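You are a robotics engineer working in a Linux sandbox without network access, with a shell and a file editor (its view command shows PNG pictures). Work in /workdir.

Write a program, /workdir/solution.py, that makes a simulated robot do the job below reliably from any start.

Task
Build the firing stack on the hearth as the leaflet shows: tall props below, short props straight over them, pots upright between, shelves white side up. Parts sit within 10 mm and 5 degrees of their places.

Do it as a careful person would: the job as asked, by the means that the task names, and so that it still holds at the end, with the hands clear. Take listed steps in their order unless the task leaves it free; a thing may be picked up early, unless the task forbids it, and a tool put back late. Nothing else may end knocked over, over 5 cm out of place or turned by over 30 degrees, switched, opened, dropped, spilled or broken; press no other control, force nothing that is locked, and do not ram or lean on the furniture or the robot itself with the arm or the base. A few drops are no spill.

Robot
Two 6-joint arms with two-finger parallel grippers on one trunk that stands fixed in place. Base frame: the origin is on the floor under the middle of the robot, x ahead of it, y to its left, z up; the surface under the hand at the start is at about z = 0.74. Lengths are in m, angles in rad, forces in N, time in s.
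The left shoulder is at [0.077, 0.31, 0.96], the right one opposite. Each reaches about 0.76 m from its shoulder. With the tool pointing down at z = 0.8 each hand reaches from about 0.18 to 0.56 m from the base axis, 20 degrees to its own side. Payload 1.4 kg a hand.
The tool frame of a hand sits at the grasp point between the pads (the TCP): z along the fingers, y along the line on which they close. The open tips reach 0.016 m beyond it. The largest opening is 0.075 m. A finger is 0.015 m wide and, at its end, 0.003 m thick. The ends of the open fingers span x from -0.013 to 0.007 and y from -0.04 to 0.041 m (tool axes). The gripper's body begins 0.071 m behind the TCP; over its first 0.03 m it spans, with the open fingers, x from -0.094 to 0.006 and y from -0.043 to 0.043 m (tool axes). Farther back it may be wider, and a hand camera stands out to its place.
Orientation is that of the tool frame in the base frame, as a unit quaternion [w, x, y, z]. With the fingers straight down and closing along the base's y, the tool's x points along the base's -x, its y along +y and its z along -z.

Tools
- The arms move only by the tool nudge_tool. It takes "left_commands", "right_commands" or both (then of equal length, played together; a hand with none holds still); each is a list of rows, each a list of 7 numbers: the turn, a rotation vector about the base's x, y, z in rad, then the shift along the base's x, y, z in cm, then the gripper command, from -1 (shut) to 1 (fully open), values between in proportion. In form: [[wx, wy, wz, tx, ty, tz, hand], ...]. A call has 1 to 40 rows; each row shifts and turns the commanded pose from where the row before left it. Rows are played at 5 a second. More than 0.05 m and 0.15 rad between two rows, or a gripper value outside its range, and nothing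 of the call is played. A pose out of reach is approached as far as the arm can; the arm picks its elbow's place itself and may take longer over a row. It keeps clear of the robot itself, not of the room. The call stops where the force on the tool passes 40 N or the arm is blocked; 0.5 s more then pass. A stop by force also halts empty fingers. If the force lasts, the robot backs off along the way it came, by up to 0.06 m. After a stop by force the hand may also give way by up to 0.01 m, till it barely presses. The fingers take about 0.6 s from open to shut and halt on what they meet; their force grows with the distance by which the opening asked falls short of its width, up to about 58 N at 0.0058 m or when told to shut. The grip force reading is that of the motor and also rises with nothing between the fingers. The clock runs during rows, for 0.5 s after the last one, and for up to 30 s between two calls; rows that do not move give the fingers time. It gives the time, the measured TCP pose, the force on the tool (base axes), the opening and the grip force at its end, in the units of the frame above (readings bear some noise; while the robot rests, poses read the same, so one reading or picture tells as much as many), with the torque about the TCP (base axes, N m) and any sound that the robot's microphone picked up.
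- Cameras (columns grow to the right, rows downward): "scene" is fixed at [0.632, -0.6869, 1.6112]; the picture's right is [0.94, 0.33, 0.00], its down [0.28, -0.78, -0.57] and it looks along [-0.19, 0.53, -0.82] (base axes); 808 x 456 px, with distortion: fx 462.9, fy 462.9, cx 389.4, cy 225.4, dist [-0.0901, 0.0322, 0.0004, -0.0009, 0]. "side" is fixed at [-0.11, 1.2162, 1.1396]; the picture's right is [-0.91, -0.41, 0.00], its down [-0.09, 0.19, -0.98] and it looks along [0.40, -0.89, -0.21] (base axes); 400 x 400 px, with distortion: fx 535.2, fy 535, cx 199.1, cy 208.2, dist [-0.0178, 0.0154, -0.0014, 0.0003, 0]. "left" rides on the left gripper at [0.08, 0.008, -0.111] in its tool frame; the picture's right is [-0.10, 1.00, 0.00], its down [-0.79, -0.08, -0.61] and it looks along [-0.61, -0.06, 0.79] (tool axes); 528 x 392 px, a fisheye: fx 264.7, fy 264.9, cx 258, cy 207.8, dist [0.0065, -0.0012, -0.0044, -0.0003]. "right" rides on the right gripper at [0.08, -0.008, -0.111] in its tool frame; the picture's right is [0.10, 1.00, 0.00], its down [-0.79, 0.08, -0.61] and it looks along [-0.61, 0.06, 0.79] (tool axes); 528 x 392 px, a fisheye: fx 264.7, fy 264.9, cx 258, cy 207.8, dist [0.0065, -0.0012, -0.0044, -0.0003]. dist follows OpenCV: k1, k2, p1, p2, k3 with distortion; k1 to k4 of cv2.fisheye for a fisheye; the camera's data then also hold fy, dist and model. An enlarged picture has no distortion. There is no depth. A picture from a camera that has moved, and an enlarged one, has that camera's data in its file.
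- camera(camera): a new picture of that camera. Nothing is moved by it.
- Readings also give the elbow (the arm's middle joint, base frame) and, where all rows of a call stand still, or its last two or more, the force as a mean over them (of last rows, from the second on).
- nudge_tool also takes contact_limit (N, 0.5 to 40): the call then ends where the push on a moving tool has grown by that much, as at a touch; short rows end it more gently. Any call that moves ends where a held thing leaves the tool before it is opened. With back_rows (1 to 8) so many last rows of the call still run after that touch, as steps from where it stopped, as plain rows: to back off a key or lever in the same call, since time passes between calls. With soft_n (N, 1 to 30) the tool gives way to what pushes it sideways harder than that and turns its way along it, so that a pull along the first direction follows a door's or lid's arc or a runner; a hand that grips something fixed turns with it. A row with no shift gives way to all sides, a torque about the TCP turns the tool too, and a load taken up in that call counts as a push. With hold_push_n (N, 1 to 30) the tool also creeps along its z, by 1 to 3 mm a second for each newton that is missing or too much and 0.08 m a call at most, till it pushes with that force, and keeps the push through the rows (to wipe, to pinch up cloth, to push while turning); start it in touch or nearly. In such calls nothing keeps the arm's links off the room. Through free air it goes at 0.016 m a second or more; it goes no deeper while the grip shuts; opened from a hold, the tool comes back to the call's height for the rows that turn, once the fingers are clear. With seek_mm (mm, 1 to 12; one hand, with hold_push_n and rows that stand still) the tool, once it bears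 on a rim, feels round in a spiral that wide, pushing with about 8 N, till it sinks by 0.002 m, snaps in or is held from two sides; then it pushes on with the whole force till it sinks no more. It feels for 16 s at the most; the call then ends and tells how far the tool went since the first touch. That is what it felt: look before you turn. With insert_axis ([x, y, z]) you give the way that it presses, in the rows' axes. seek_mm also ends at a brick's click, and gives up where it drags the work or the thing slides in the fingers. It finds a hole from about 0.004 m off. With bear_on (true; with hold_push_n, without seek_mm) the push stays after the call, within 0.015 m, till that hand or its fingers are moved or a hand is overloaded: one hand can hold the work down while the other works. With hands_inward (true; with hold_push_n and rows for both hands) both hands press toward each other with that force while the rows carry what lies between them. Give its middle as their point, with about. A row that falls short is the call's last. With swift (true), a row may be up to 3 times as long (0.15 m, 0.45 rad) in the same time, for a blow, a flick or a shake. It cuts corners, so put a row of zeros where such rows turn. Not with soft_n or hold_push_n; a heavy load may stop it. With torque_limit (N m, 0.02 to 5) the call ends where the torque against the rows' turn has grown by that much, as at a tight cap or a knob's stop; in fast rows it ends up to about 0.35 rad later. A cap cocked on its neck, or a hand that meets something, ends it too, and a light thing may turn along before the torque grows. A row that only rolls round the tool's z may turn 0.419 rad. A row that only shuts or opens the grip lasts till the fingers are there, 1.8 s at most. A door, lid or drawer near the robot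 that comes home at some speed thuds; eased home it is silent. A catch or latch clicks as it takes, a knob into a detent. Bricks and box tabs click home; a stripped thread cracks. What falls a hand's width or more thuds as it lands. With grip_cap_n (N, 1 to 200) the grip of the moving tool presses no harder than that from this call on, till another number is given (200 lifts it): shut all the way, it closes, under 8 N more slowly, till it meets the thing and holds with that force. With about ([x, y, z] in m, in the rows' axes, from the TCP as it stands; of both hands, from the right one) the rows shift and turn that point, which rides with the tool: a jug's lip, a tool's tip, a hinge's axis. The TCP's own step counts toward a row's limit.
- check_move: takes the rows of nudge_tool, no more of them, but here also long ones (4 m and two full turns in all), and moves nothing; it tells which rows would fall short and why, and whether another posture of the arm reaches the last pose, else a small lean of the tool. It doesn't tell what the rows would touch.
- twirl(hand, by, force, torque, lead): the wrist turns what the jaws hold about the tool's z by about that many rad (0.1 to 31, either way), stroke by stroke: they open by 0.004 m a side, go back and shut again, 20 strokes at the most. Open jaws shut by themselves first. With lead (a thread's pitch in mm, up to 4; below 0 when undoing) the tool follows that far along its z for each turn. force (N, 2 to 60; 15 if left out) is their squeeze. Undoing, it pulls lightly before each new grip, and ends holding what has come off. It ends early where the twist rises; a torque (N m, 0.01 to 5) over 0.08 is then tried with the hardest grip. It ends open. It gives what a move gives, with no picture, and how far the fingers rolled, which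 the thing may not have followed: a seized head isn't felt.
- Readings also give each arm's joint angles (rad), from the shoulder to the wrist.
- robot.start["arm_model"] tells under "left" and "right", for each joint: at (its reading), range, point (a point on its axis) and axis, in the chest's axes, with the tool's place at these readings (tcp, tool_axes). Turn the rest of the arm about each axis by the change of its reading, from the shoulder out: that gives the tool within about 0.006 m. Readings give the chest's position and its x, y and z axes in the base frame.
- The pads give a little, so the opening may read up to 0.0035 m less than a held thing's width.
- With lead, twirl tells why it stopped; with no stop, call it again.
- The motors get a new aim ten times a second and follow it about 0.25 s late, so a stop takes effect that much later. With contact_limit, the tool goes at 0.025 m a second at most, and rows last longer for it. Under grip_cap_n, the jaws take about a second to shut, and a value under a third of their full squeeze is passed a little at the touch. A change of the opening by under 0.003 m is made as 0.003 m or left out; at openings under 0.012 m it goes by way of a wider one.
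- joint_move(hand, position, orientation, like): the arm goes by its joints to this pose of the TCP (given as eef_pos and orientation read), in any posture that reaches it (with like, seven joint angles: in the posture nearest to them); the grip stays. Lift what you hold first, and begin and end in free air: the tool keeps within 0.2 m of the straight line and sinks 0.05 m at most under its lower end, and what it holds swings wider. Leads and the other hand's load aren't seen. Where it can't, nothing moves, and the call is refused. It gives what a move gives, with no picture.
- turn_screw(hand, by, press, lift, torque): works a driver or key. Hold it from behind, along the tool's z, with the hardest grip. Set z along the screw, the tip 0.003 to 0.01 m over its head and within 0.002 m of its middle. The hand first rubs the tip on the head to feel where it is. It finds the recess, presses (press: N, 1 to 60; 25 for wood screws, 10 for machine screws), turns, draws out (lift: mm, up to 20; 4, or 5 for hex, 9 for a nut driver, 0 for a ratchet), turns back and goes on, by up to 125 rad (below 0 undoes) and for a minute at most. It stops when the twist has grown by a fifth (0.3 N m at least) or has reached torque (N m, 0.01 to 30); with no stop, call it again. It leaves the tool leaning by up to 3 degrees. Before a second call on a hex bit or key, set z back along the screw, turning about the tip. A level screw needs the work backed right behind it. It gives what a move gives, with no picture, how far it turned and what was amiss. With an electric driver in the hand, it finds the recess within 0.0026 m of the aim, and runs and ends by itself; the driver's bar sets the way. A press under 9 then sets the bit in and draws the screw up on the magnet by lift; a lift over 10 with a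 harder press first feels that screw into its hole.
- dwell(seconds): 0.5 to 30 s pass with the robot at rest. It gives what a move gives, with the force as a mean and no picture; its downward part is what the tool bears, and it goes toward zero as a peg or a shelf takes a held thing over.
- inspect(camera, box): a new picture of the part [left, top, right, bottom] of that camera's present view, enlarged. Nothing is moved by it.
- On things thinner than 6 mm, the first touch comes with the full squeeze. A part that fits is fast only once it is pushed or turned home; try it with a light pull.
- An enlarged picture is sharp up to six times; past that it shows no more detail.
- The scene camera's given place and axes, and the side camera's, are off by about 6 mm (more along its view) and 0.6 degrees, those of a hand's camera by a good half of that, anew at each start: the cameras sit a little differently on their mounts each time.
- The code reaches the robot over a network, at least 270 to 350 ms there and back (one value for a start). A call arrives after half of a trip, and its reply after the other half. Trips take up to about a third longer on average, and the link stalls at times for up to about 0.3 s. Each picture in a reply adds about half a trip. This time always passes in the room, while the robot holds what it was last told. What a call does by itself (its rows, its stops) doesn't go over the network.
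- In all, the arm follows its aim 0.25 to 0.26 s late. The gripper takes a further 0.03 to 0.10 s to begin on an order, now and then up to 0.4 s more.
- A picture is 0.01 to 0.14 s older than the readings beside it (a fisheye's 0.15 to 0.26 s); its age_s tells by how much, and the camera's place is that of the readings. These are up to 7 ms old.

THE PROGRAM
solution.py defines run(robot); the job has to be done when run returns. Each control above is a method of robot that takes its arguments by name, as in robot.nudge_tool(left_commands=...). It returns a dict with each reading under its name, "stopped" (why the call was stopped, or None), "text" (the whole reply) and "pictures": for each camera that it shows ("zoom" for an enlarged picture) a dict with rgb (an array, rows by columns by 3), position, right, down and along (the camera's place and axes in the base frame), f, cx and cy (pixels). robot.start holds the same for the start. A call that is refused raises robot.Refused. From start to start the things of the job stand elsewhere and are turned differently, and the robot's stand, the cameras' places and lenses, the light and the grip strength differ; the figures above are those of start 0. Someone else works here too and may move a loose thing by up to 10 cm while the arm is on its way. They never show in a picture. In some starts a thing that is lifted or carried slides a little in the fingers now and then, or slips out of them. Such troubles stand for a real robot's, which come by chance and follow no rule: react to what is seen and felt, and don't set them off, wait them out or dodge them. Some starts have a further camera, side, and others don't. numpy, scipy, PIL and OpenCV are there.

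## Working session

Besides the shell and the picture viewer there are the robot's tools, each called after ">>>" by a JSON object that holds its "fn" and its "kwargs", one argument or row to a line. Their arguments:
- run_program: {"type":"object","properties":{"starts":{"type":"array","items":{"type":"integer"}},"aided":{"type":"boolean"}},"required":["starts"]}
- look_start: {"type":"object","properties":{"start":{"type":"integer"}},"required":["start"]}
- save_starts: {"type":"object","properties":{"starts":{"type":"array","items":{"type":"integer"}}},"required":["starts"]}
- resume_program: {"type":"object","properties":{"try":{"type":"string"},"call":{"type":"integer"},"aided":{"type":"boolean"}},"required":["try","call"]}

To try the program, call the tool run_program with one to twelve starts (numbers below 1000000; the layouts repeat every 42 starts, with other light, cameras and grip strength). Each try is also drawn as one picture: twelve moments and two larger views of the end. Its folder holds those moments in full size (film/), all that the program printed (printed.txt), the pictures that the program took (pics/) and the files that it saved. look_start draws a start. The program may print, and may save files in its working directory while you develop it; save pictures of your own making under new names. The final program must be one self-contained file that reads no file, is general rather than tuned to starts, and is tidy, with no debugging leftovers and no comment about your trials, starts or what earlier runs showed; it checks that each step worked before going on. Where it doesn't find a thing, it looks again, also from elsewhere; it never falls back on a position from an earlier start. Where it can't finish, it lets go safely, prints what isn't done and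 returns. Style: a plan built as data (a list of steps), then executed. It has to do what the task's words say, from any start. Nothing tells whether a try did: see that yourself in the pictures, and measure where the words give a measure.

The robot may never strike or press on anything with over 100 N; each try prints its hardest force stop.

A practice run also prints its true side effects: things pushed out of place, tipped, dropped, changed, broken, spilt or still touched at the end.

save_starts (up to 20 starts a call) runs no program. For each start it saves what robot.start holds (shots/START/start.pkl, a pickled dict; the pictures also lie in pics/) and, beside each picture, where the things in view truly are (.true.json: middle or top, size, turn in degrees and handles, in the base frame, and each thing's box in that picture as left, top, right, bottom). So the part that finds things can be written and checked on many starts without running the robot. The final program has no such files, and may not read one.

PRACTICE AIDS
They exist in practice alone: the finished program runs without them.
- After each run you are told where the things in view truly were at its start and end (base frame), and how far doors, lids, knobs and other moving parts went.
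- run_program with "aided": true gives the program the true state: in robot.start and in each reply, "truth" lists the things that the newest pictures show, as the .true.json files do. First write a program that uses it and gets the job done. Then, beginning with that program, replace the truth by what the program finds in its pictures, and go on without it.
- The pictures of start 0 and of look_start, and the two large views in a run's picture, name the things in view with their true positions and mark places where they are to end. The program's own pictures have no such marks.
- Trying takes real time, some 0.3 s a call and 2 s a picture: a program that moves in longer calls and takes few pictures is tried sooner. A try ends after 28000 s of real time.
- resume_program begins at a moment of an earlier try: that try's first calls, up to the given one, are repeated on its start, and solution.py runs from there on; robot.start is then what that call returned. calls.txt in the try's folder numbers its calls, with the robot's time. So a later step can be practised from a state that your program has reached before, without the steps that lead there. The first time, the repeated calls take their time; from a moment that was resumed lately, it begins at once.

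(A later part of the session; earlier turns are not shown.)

```bash
cd /workdir; ls; cat dev/build.sh; cat dev/dbg.py; wc -l src/*
```

```text
__pycache__
dev
pics
runs
shots
solution.py
src
src_v1
start0
#!/bin/bash
# usage: build.sh [extra files...]  -> solution.py
cd /workdir
cat $(python3 -c "
import glob,os
print(' '.join(sorted(glob.glob('src/*.py'),key=lambda f:os.path.basename(f).replace('_',' '))))") "$@" > solution.py
python3 -m py_compile solution.py && wc -l solution.py


# ======================================================================== development logging
import pickle, time, traceback, sys
np.set_printoptions(precision=1, suppress=True, linewidth=200)
_LOG = []; _run = run; _JOB = []; _T = [0.0, None]; _S = {}; _CFG = dict(drop=0.0, most=3, rows=(7, 11), far=0.0, keep=True, kinds=['vase', 'bowl', 'cone pack'], upto=0, twist=0, far_first=False)
_KIND={'tall kiln prop':'tall prop','short kiln prop':'short prop','raw blue beaker':'beaker','raw pink bowl':'bowl','kiln shelf':'shelf','raw green vase':'vase','cone pack':'cone pack'}
_U = np.r_[[1e3] * 3, [1 / DEG] * 3]
import builtins
def print(*a, **k):
    builtins.print(*a, **k)
    e = sys.exc_info()[1]
    if e is not None and not isinstance(e, (Trouble, Hopeless)): builtins.print('CRASH', traceback.format_exc().replace('\n', '\n!'))
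class _Spy:
    def __init__(s, r): s.r = r; s.start = r.start; s.Refused = r.Refused; s.n = 0; s.pics = 0; s.drops = 0; s.rng = np.random.default_rng(int(abs(r.start['left_eef_pos'][0]) * 1e4) + _CFG.get('seed', 0))
    def __getattr__(s, name):
        f = getattr(s.r, name)
        def g(**k):
            fake = False
            if name == 'nudge_tool' and _S.pop('carry', None) and s.drops < _CFG['most'] and s.rng.random() < _CFG['drop']:
                key = list(k)[0]; R = np.array(k[key]); a = _JOB[0].arms[key[0] == 'r']; n = s.rng.integers(*_CFG['rows'])
                if a.held and n + 3 < len(R) and norm((a.tool[:3, 3] - shoulder_of(a.hand))[:2]) > _CFG['far'] and tilt_of(a.tool @ a.in_hand) < .3 and (_CFG['kinds'] is None or a.held.kind in _CFG['kinds']):
                    R = np.vstack([R[:n + 2], np.zeros((4, 7))]); R[n:, 6] = min(1, 2 * (a.width + .008) / FULL_OPENING - 1); R[-2:, 6] = -1; k = {key: R.tolist()}; fake = True; s.drops += 1; print('FORCED DROP row', n)
            r = f(**k); s.n += 1; _T[0] = r.get('time', 0)
            if fake: r['stopped'] = 'the held thing left the tool'
            if name in ('camera', 'inspect'): _T[1] = r.get('truth'); s.pics += 1
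            _LOG.append((name, k, r))
            if name == 'nudge_tool' and _JOB:
                h = 'left' if 'left_commands' in k else 'right'; a = _JOB[0].arms[h == 'right']; R = np.array(k[h + '_commands']); j = joints_from(r, h)
                T = a.tool_at(j)
                print(f"   #{s.n} t{_T[0]:.0f} {h[0]} {_S.get('m')} n{len(R)} cmd", R[:, 3:6].sum(0) * 10, 'did', difference(T, a.tool)[:3] * 1e3, 'at', T[:3, 3] * 1e3, 'lag', difference(a.tool_at(a.aim + a.sag(j)) if a.in_hand is not None or not a.held else T, T)[:3] * 1e3, 'F', np.array(r[h + '_contact_force']), f"w{r[h+'_width']*1e3:.1f} g{r[h+'_finger_force']}", r['stopped'] or '', *[l for l in r['text'].split('\n') if 'ound' in l or 'hud' in l])
            return r
        return g
def _wrap(cls, name, after=None, before=None):
    f = getattr(cls, name)
    def g(*a, **k):
        if before: before(*a, **k)
        r = f(*a, **k)
        if after: after(r, *a, **k)
        return r
    setattr(cls, name, g)
def _true(t):
    c = [o for o in (_T[1] or []) if _KIND.get(o['name']) == t.kind]
    if not c: return ''
    H = _JOB[0].bench.hearth.position; G = np.array([round(H[0] / .05 + .2) * .05 - .01, round(H[1] / .05) * .05, TABLE]); m = carry(inverse(_JOB[0].bench.hearth.pose), [t.middle])[0] + G
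    o = min(c, key=lambda o: norm(np.array(o['centre']) - m)); return f"err{(m - o['centre']) * 1e3} tilt {tilt_of(t.pose) / DEG:.1f}/{o['tilt']}" + (f" yaw {(yaw_of(t.pose) - yaw_of(_JOB[0].bench.hearth.pose))/DEG:.0f}/{o['yaw']}" if t.kind == 'cone pack' else '')
def _reg0(b, v, a): _S['p'] = v.pose; _S['th'] = list(b.things)
def _reg(s, b, v, a):
    _S['s'] = s; _S['v'] = v
    _LOG.append(('view', dict(pose=v.pose, things=[(t.kind, t.pose) for t in b.things], missed=[(t.kind, t.pose) for t in b.missed], held=a.held and (a.held.kind, a.held.pose), hand=a.hand, mount=a.mount, width=a.width), None))
    low = [(t.kind, c) for (_, t), c in s.items() if c[0] > 20 and c[1] < .4 * c[0]]
    print(f"   look{len([1 for e in _LOG if e[0] == 'view']) - 1} {a.hand[0]}", tally(s, _S['th']), 'corr', difference(v.pose @ inverse(a.mount), _S['p'] @ inverse(a.mount)) * _U, 'LOW' if low else '', *low)
_wrap(Bench, 'register', _reg, _reg0)
_wrap(Bench, 'forget', None, lambda b, p: print('FORGET', p.kind, p.middle * 1e3, _true(p)))
_wrap(Job, '__init__', lambda r, j, *a: _JOB.append(j))
def _found(r, b, views, manners=1, near=None):
    if manners > 1: _LOG.append(('discover', dict(n=len(views)), None))
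    if r or manners > 1: print('   found' if manners == 1 else f'FOUND cpu {time.process_time():.0f}', *[(t.kind, (t.middle * 1e3).round().tolist(), _true(t), tally(fit(views, b.things, [Thing(t.kind, t.pose)], [2])[0], b.things).tolist() if 0 else '') for t in r])
_wrap(Bench, 'discover', _found)
_wrap(Job, 'survey', lambda r, j: print('SURVEY lacking', j.bench.lacking(), 'hearth', j.bench.hearth.position * 1e3, f'{yaw_of(j.bench.hearth.pose) / DEG:.1f}', 'leaflet', [((t.position - j.bench.hearth.position) * 1e3, round(yaw_of(t.pose) / DEG)) for t in j.bench.of_kind('leaflet')], 'mounts', *[np.median(a.mounts, 0)[:3] * 1e3 for a in j.arms]))
_wrap(Job, 'search', None, lambda j: j.bench.lacking() and print('SEARCH', j.bench.lacking(), f'cpu {time.process_time():.0f}'))
_wrap(Job, 'confirm', lambda r, j, a, p: print('   confirm', p.kind, tally(_S['s'], [p]), 'rel', (p.position - j.bench.hearth.position) * 1e3, _true(p)))
def _load(r, j, a):
    print('   load slid', r * _U, _true(a.held)); _LOG.append(('zoom', dict(in_hand=_S['ih']), None))
_wrap(Job, 'check_load', _load, lambda j, a: _S.update(ih=a.in_hand))
_pit = lambda T: (180 - tilt_of(T) / DEG) * np.sign(1e-9 - T[2, 0])
_wrap(Job, 'take', None, lambda j, t: print(f"TAKE {t.part.kind} {t.arm.hand} pitch {_pit(t.part.pose @ t.hold):.0f}/{_pit(t.end @ t.grasp.pose):.0f} tilt {tilt_of(t.part.pose) / DEG:.0f}/{tilt_of(t.end) / DEG:.0f} cost {t.cost:.1f} at", t.part.position * 1e3, f'cpu {time.process_time():.0f}'))
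def _put0(j, a, end): print('PUT', end[:3, 3] * 1e3); _S['part'] = a.held; _S['carry'] = True
_wrap(Job, 'put', lambda r, j, a, end: print(f"DONE {_S['part'].kind} off", difference(_S['part'].pose, end) * _U), _put0)
for _m in ('follow', 'settle', 'lower', 'relax', 'open', 'shut'): _wrap(Arm, _m, lambda r, *a, **k: _S.update(m='glide'), lambda *a, _m=_m, **k: _S.update(m=_m))
_wrap(Arm, 'straighten', lambda r, a: print('GAUGE', a.hand, 'before', _JOB[0].bench.hearth.position * 1e3, f'{yaw_of(_JOB[0].bench.hearth.pose) / DEG:.1f}', 'after', (r @ _JOB[0].bench.hearth.pose)[:3, 3] * 1e3, f'{yaw_of(r @ _JOB[0].bench.hearth.pose) / DEG:.1f}', 'offsets', a.errors[:6] / DEG))
def _twist(r, b, v, a):
    if r and _CFG.get('twist'):
        M = upright(b.hearth.position + (0.01, 0.02, 0), _CFG['twist'] * DEG) @ frame(-b.hearth.position); b.hearth.pose = M @ b.hearth.pose; v.pose = M @ v.pose
_wrap(Bench, 'find_hearth', _twist)
if _CFG.get('far_first'):
    for _k in FAR_TIPS:
        for _g in GRASPS[_k][-5:]: _g.cost -= 4.5
if _CFG.get('upto'):
    _bp = build_plan
    def build_plan(job): return _bp(job)[:_CFG['upto']]
def run(robot):
    spy = _Spy(robot); out = sys.stdout; sys.stdout = open('log.txt', 'w', buffering=1)
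    try: _run(spy)
    except Exception: traceback.print_exc(file=sys.stdout)
    for e in _LOG:
        if e[2]: e[2].pop('text', None)
    if _CFG['keep']: pickle.dump((robot.start, _LOG), open('log.pkl', 'wb'))
    end = ('END calls', spy.n, 'pics', spy.pics, 'filled', sum(_JOB[0].occupant(p) is not None for p in STACK), f'cpu {time.process_time():.0f}')
    print(*end); sys.stdout.close(); sys.stdout = out; print(*end)
   107 src/a_head.py
    92 src/b2_parts.py
    92 src/b_shapes.py
   329 src/c_see.py
    74 src/d_arm.py
   218 src/e_motion.py
   258 src/f_map.py
   359 src/g_plan.py
   469 src/h_job.py
  1998 total
```

```bash
cd /workdir; dev/build.sh dev/dbg.py; cat src/a_head.py src/b_shapes.py src/b2_parts.py
```

```text
2088 solution.py
"""Build the kiln firing stack on the hearth, as the leaflet shows it.

The program keeps a map of the bench, fitted to the edges in its pictures.  Every picture of a hand
camera also tells where that hand truly is, which corrects the arm's model.  Grasps and paths are
searched against the map, and each part is steered onto its place by sight.
Lengths are in metres, angles in radians, and poses are 4 x 4 matrices in the base frame.
"""
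import itertools
from contextlib import suppress
from copy import copy
from dataclasses import dataclass
from functools import cached_property, partial
from typing import Callable

import cv2
import numpy as np
from scipy.spatial import ConvexHull
from scipy.spatial.transform import Rotation

MM = 1e-3
DEG = np.pi / 180
TABLE = 0.74
UP = np.array([0.0, 0.0, 1.0])
HANDS = ("left", "right")


# ---------------------------------------------------------------------------------------- geometry

def norm(v):
    return np.linalg.norm(v, axis=-1)


def unit(v):
    return v / np.maximum(norm(v), 1e-12)[..., None]


def wrap(angle):
    return (angle + np.pi) % (2 * np.pi) - np.pi


def turn(vector):
    return Rotation.from_rotvec(np.reshape(vector, (-1, 3))).as_matrix().reshape(np.shape(vector) + (3,))


def frame(position=(0, 0, 0), rotation=np.eye(3)):
    """One pose or a stack of poses."""
    position, rotation = np.asarray(position, float), np.asarray(rotation, float)
    pose = np.zeros(np.broadcast_shapes(position.shape[:-1], rotation.shape[:-2]) + (4, 4))
    pose[..., :3, :3], pose[..., :3, 3], pose[..., 3, 3] = rotation, position, 1
    return pose


def upright(position, yaw=0.0):
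    return frame(position, turn(np.multiply.outer(yaw, UP)))


def inverse(pose):
    back = np.swapaxes(pose[..., :3, :3], -1, -2)
    return frame(-(back @ pose[..., :3, 3:])[..., 0], back)


def carry(pose, points):
    """Points (n x 3) given in a frame, or in each of a stack of frames, as base points."""
    return np.asarray(points) @ np.swapaxes(pose[..., :3, :3], -1, -2) + pose[..., None, :3, 3]


def nudged(pose, step):
    """The pose shifted by step[:3] and turned about its own origin by step[3:], in base axes."""
    step = np.asarray(step, float)
    return frame(pose[..., :3, 3] + step[..., :3], turn(step[..., 3:]) @ pose[..., :3, :3])


def difference(pose, origin):
    """The step that takes origin to pose."""
    spin = Rotation.from_matrix(pose[..., :3, :3] @ np.swapaxes(origin[..., :3, :3], -1, -2))
    return np.concatenate([pose[..., :3, 3] - origin[..., :3, 3], spin.as_rotvec()], -1)


def shifted(pose, shift):
    return frame(pose[..., :3, 3] + shift, pose[..., :3, :3])


def level_with(pose, other):
    return shifted(pose, (other[2, 3] - pose[2, 3]) * UP)


def yaw_of(pose):
    return np.arctan2(pose[..., 1, 0], pose[..., 0, 0])


def tilt_of(pose):
    return np.arccos(np.clip(pose[..., 2, 2], -1, 1))


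def polar(radius, angle, height=0.0):
    return np.array([radius * np.cos(angle), radius * np.sin(angle), height])


def spread(*sigmas):
    return np.diag(np.square(sigmas))


def pivoted(cov, pivot, position):
    """A covariance of shifts and turns in the pivot's frame, restated in base axes for a body at position."""
    axes = pivot[:3, :3]
    change = np.block([[axes, np.cross(axes.T, position - pivot[:3, 3]).T], [np.zeros((3, 3)), axes]])
    return change @ cov @ change.T


# ------------------------------------------------------------------------------------------ shapes

COLOURS = {
    "table": (125, 125, 121), "hand": (42, 38, 35), "paper": (205, 198, 182),
    "prop": (185, 140, 82), "prop top": (230, 192, 145), "prop bore": (120, 80, 42),
    "beaker": (102, 124, 142), "beaker rim": (172, 198, 218), "beaker inside": (78, 98, 116),
    "bowl": (142, 102, 90), "bowl rim": (218, 168, 153), "bowl inside": (168, 122, 110),
    "vase": (116, 136, 100), "vase rim": (145, 165, 125), "vase inside": (50, 60, 36),
    "shelf": (230, 223, 212), "shelf edge": (145, 104, 54),
    "hearth": (230, 211, 178), "hearth edge": (152, 136, 106), "band": (74, 69, 60),
    "ring": (185, 140, 82), "ring top": (220, 172, 115), "spot": (231, 225, 218),
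    "pat": (118, 66, 38), "pat top": (172, 104, 68),
    "yellow cone": (160, 142, 66), "white cone": (172, 166, 154), "pink cone": (172, 128, 132),
}
COLOUR_INDEX = {name: i for i, name in enumerate(COLOURS)}
LOG_COLOURS = np.log(np.array(list(COLOURS.values()), float))


class Lathe:
    """A solid of revolution.  The profile lists (radius, height, colour up to the next point) in mm."""

    def __init__(self, profile, at=(0, 0, 0)):
        self.at = np.array(at, float)
        self.r, self.z = np.array([p[:2] for p in profile], float).T * MM
        self.colours = np.array([COLOUR_INDEX[p[2]] for p in profile[:-1]])
        self.corners = self.at + [polar(r, a * DEG, z) for r, z in zip(self.r, self.z) for a in range(0, 360, 15)]

    def hit(self, origin, rays):
        """Distance and colour of the first surface along each ray."""
        o = origin - self.at
        r0, z0, rise, run = self.r[:-1], self.z[:-1], np.diff(self.z), np.diff(self.r)
        dx, dy, dz = rays.T[:, :, None]
        flat = rise == 0
        slope = run / np.where(flat, 1, rise)
        a, b = r0 + slope * (o[2] - z0), slope * dz
        qa, qb, qc = dx * dx + dy * dy - b * b, o[0] * dx + o[1] * dy - a * b, o[:2] @ o[:2] - a * a
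        with np.errstate(invalid="ignore", divide="ignore"):
            root = np.sqrt(qb * qb - qa * qc)
            t = np.where(flat, (z0 - o[2]) / dz, np.stack([-qb - root, -qb + root]) / qa)
            part = np.where(flat, (np.hypot(o[0] + t * dx, o[1] + t * dy) - r0) / run, (o[2] + t * dz - z0) / rise)
            t = np.where((t > 0) & (part >= 0) & (part <= 1), t, np.inf).min(0)
        return t.min(1), self.colours[t.argmin(1)]

    def edges(self, eye, spacing):
        """Points and tangents of the circles and of the outline as seen from the eye."""
        eye = eye - self.at
        points, tangents = [], []
        for r, z in zip(self.r, self.z):
            if r > 0:
                a = np.linspace(0, 2 * np.pi, int(np.clip(2 * np.pi * r / spacing, 12, 160)), endpoint=False)
                points.append(np.c_[r * np.cos(a), r * np.sin(a), 0 * a + z])
                tangents.append(np.c_[-np.sin(a), np.cos(a), 0 * a])
        for r, z, run, rise in zip(self.r, self.z, np.diff(self.r), np.diff(self.z)):
            cosine = (r + run / rise * (eye[2] - z)) / (norm(eye[:2]) + 1e-9) if rise > 0 else 1
            if abs(cosine) < 1:
                count = int(np.clip(rise / spacing, 1, 30))
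                part = (np.arange(count) + 0.5) / count
                for a in np.arctan2(eye[1], eye[0]) + np.array([-1, 1]) * np.arccos(cosine):
                    line = np.array([run * np.cos(a), run * np.sin(a), rise])
                    points.append([r * np.cos(a), r * np.sin(a), z] + np.outer(part, line))
                    tangents.append(np.tile(unit(line), (count, 1)))
        return np.vstack(points) + self.at, np.vstack(tangents)


class Block:
    """A convex solid, given by its corners in mm."""

    def __init__(self, corners, colour, top=None):
        self.corners = np.array(corners, float) * MM
        hull = ConvexHull(self.corners)
        self.normals, self.offsets = hull.equations[:, :3], hull.equations[:, 3]
        self.colours = np.where(self.normals[:, 2] > 0.9, COLOUR_INDEX[top or colour], COLOUR_INDEX[colour])
        self.lines = [self.corners[np.delete(hull.simplices[i], k)]
                      for i, others in enumerate(hull.neighbors) for k, j in enumerate(others)
                      if i < j and self.normals[i] @ self.normals[j] < 0.9999]

    def hit(self, origin, rays):
        rate = rays @ self.normals.T
        t = -(self.normals @ origin + self.offsets) / np.where(rate == 0, 1e-12, rate)
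        entries = np.where(rate < 0, t, -np.inf)
        enter, leave = entries.max(1), np.where(rate >= 0, t, np.inf).min(1)
        return np.where((enter < leave) & (enter > 0), enter, np.inf), self.colours[entries.argmax(1)]

    def edges(self, eye, spacing):
        points, tangents = [], []
        for a, b in self.lines:
            count = int(np.clip(norm(b - a) / spacing, 1, 30))
            points.append(a + np.outer((np.arange(count) + 0.5) / count, b - a))
            tangents.append(np.tile(unit(b - a), (count, 1)))
        return np.vstack(points), np.vstack(tangents)


@dataclass
class Shape:
    parts: list
    radius: float
    height: float

    @property
    def bound(self):
        return np.hypot(self.radius, self.height / 2) + MM

    @cached_property
    def corners(self):
        return np.vstack([part.corners for part in self.parts])


def pot(name, outside, wall, bevel):
    """A turned pot from the (radius, height) points of its outside; its rim is a ridge."""
    lip, height = outside[-1]
    profile = [(r, z, name) for r, z in [(0, 0), *outside[:-1]]]
    profile += [(lip, height - bevel, name + " rim"), (lip - wall / 2, height, name + " rim")]
    profile += [(r - wall, np.clip(z, wall, height - bevel), name + " inside") for r, z in outside[::-1]] + [(0, wall)]
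    return Shape([Lathe(profile)], max(r for r, _ in outside) * MM, height * MM)


def tube(radius, bore, height, bevel, side, top, inside):
    profile = [(bore, 0, side), (radius - bevel, 0, side), (radius, bevel, side), (radius, height - bevel, side),
               (radius - bevel, height, top), (bore, height, inside), (bore, 0)]
    return Shape([Lathe(profile)], radius * MM, height * MM)


def box(xs, ys, zs):
    return list(itertools.product(xs, ys, zs))


# Sections of a finger in the tool frame (mm): z, least x, thickness, set-back of the inner face.
FINGER = np.array([(16.6, -3.4, 2.5, 0), (10, -10.4, 3.8, 0), (-8, -25.6, 6.7, 0.3), (-24, -40, 13, 1.4),
                   (-42, -56, 20.6, 1.8), (-58, -94, 24, 1.8)])
FINGER_EDGE = 7.0
FULL_OPENING = 75.2 * MM


def hand_shape(opening, whole=True):
    """The two fingers and, if whole, a rough body behind them."""
    inner = opening / 2 / MM
    blocks = [Block([(x, side * (inner + y), z) for z, least, thick, back in pair for x, y in
                     ((least, back), (least, back + thick / 2), (FINGER_EDGE, back), (FINGER_EDGE, thick))], "hand")
              for side in (-1, 1) for pair in zip(FINGER, FINGER[1:])]
    return Shape(blocks + [Block(box((-96, 8), (-62, 62), (-92, -56)), "hand")] * whole, 0.16, 0.0)


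HEARTH_HEIGHT = 40 * MM
CIRCLE = 54 * MM                        # rings, white spots and all that stands over them lie on this circle


def hearth_shape():
    """The x axis points to the ring at the back."""
    slab = Lathe([(108, 0, "hearth edge"), (108, 6, "band"), (108, 26, "hearth edge"), (108, 37, "hearth"),
                  (106, 40, "hearth"), (0, 40)])
    ring = [(19, 0, "ring"), (18, 5, "ring top"), (15, 5, "ring"), (13.3, 0)]
    rings = [Lathe(ring, polar(CIRCLE, a * DEG, HEARTH_HEIGHT)) for a in (0, 120, 240)]
    spots = [Lathe([(22, 0.2, "spot"), (0, 0.2)], polar(CIRCLE, a * DEG, HEARTH_HEIGHT)) for a in (60, 180, 300)]
    return Shape([slab] + rings + spots, 108 * MM, 45 * MM)


def cone_pack_shape():
    """The x axis runs along the clay pat, from the yellow cone to the pink one."""
    pat = Block([(x * (22 - a), y * (10 - b), z) for x in (-1, 1) for y in (-1, 1)
                 for a, b in ((0.3, 2), (2, 0.3)) for z in (0.5, 11.8)], "pat", "pat top")
    cones = [Block([polar(r, a * DEG, z) + (x + lean, 0, 0) for r, z, lean in ((5.3, 11, 0), (1.1, 49.8, 5))
                    for a in (0, 120, 240)], colour)
             for x, colour in ((-13, "yellow cone"), (0, "white cone"), (13, "pink cone"))]
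    return Shape([pat] + cones, 24 * MM, 50 * MM)


SHAPES = {
    "hearth": hearth_shape(),
    "tall prop": tube(12.45, 5, 75, 1, "prop", "prop top", "prop bore"),
    "short prop": tube(12.45, 5, 45, 1, "prop", "prop top", "prop bore"),
    "shelf": tube(81.5, 26.6, 10, 0.6, "shelf edge", "shelf", "shelf edge"),
    "beaker": pot("beaker", [(17.1, 0), (19.8, 5.6), (22.3, 60)], 3.2, 0.5),
    "bowl": pot("bowl", [(14.8, 0), (19.6, 5.8), (22.4, 12.4), (23.7, 32)], 3, 0.9),
    "vase": pot("vase", [(15.9, 0), (19.3, 5.6), (23, 18), (21.2, 34), (11.8, 51.5), (12.8, 62)], 3, 0.8),
    "cone pack": cone_pack_shape(),
    "leaflet": Shape([Block([(x, y, z) for y in (-220, 220) for x, z in ((0, 0), (154, 246), (157, 244), (3, 0))],
                            "paper")], 0.27, 0.246),
}


def is_round(kind):
    return kind not in ("cone pack", "hearth", "leaflet")
```

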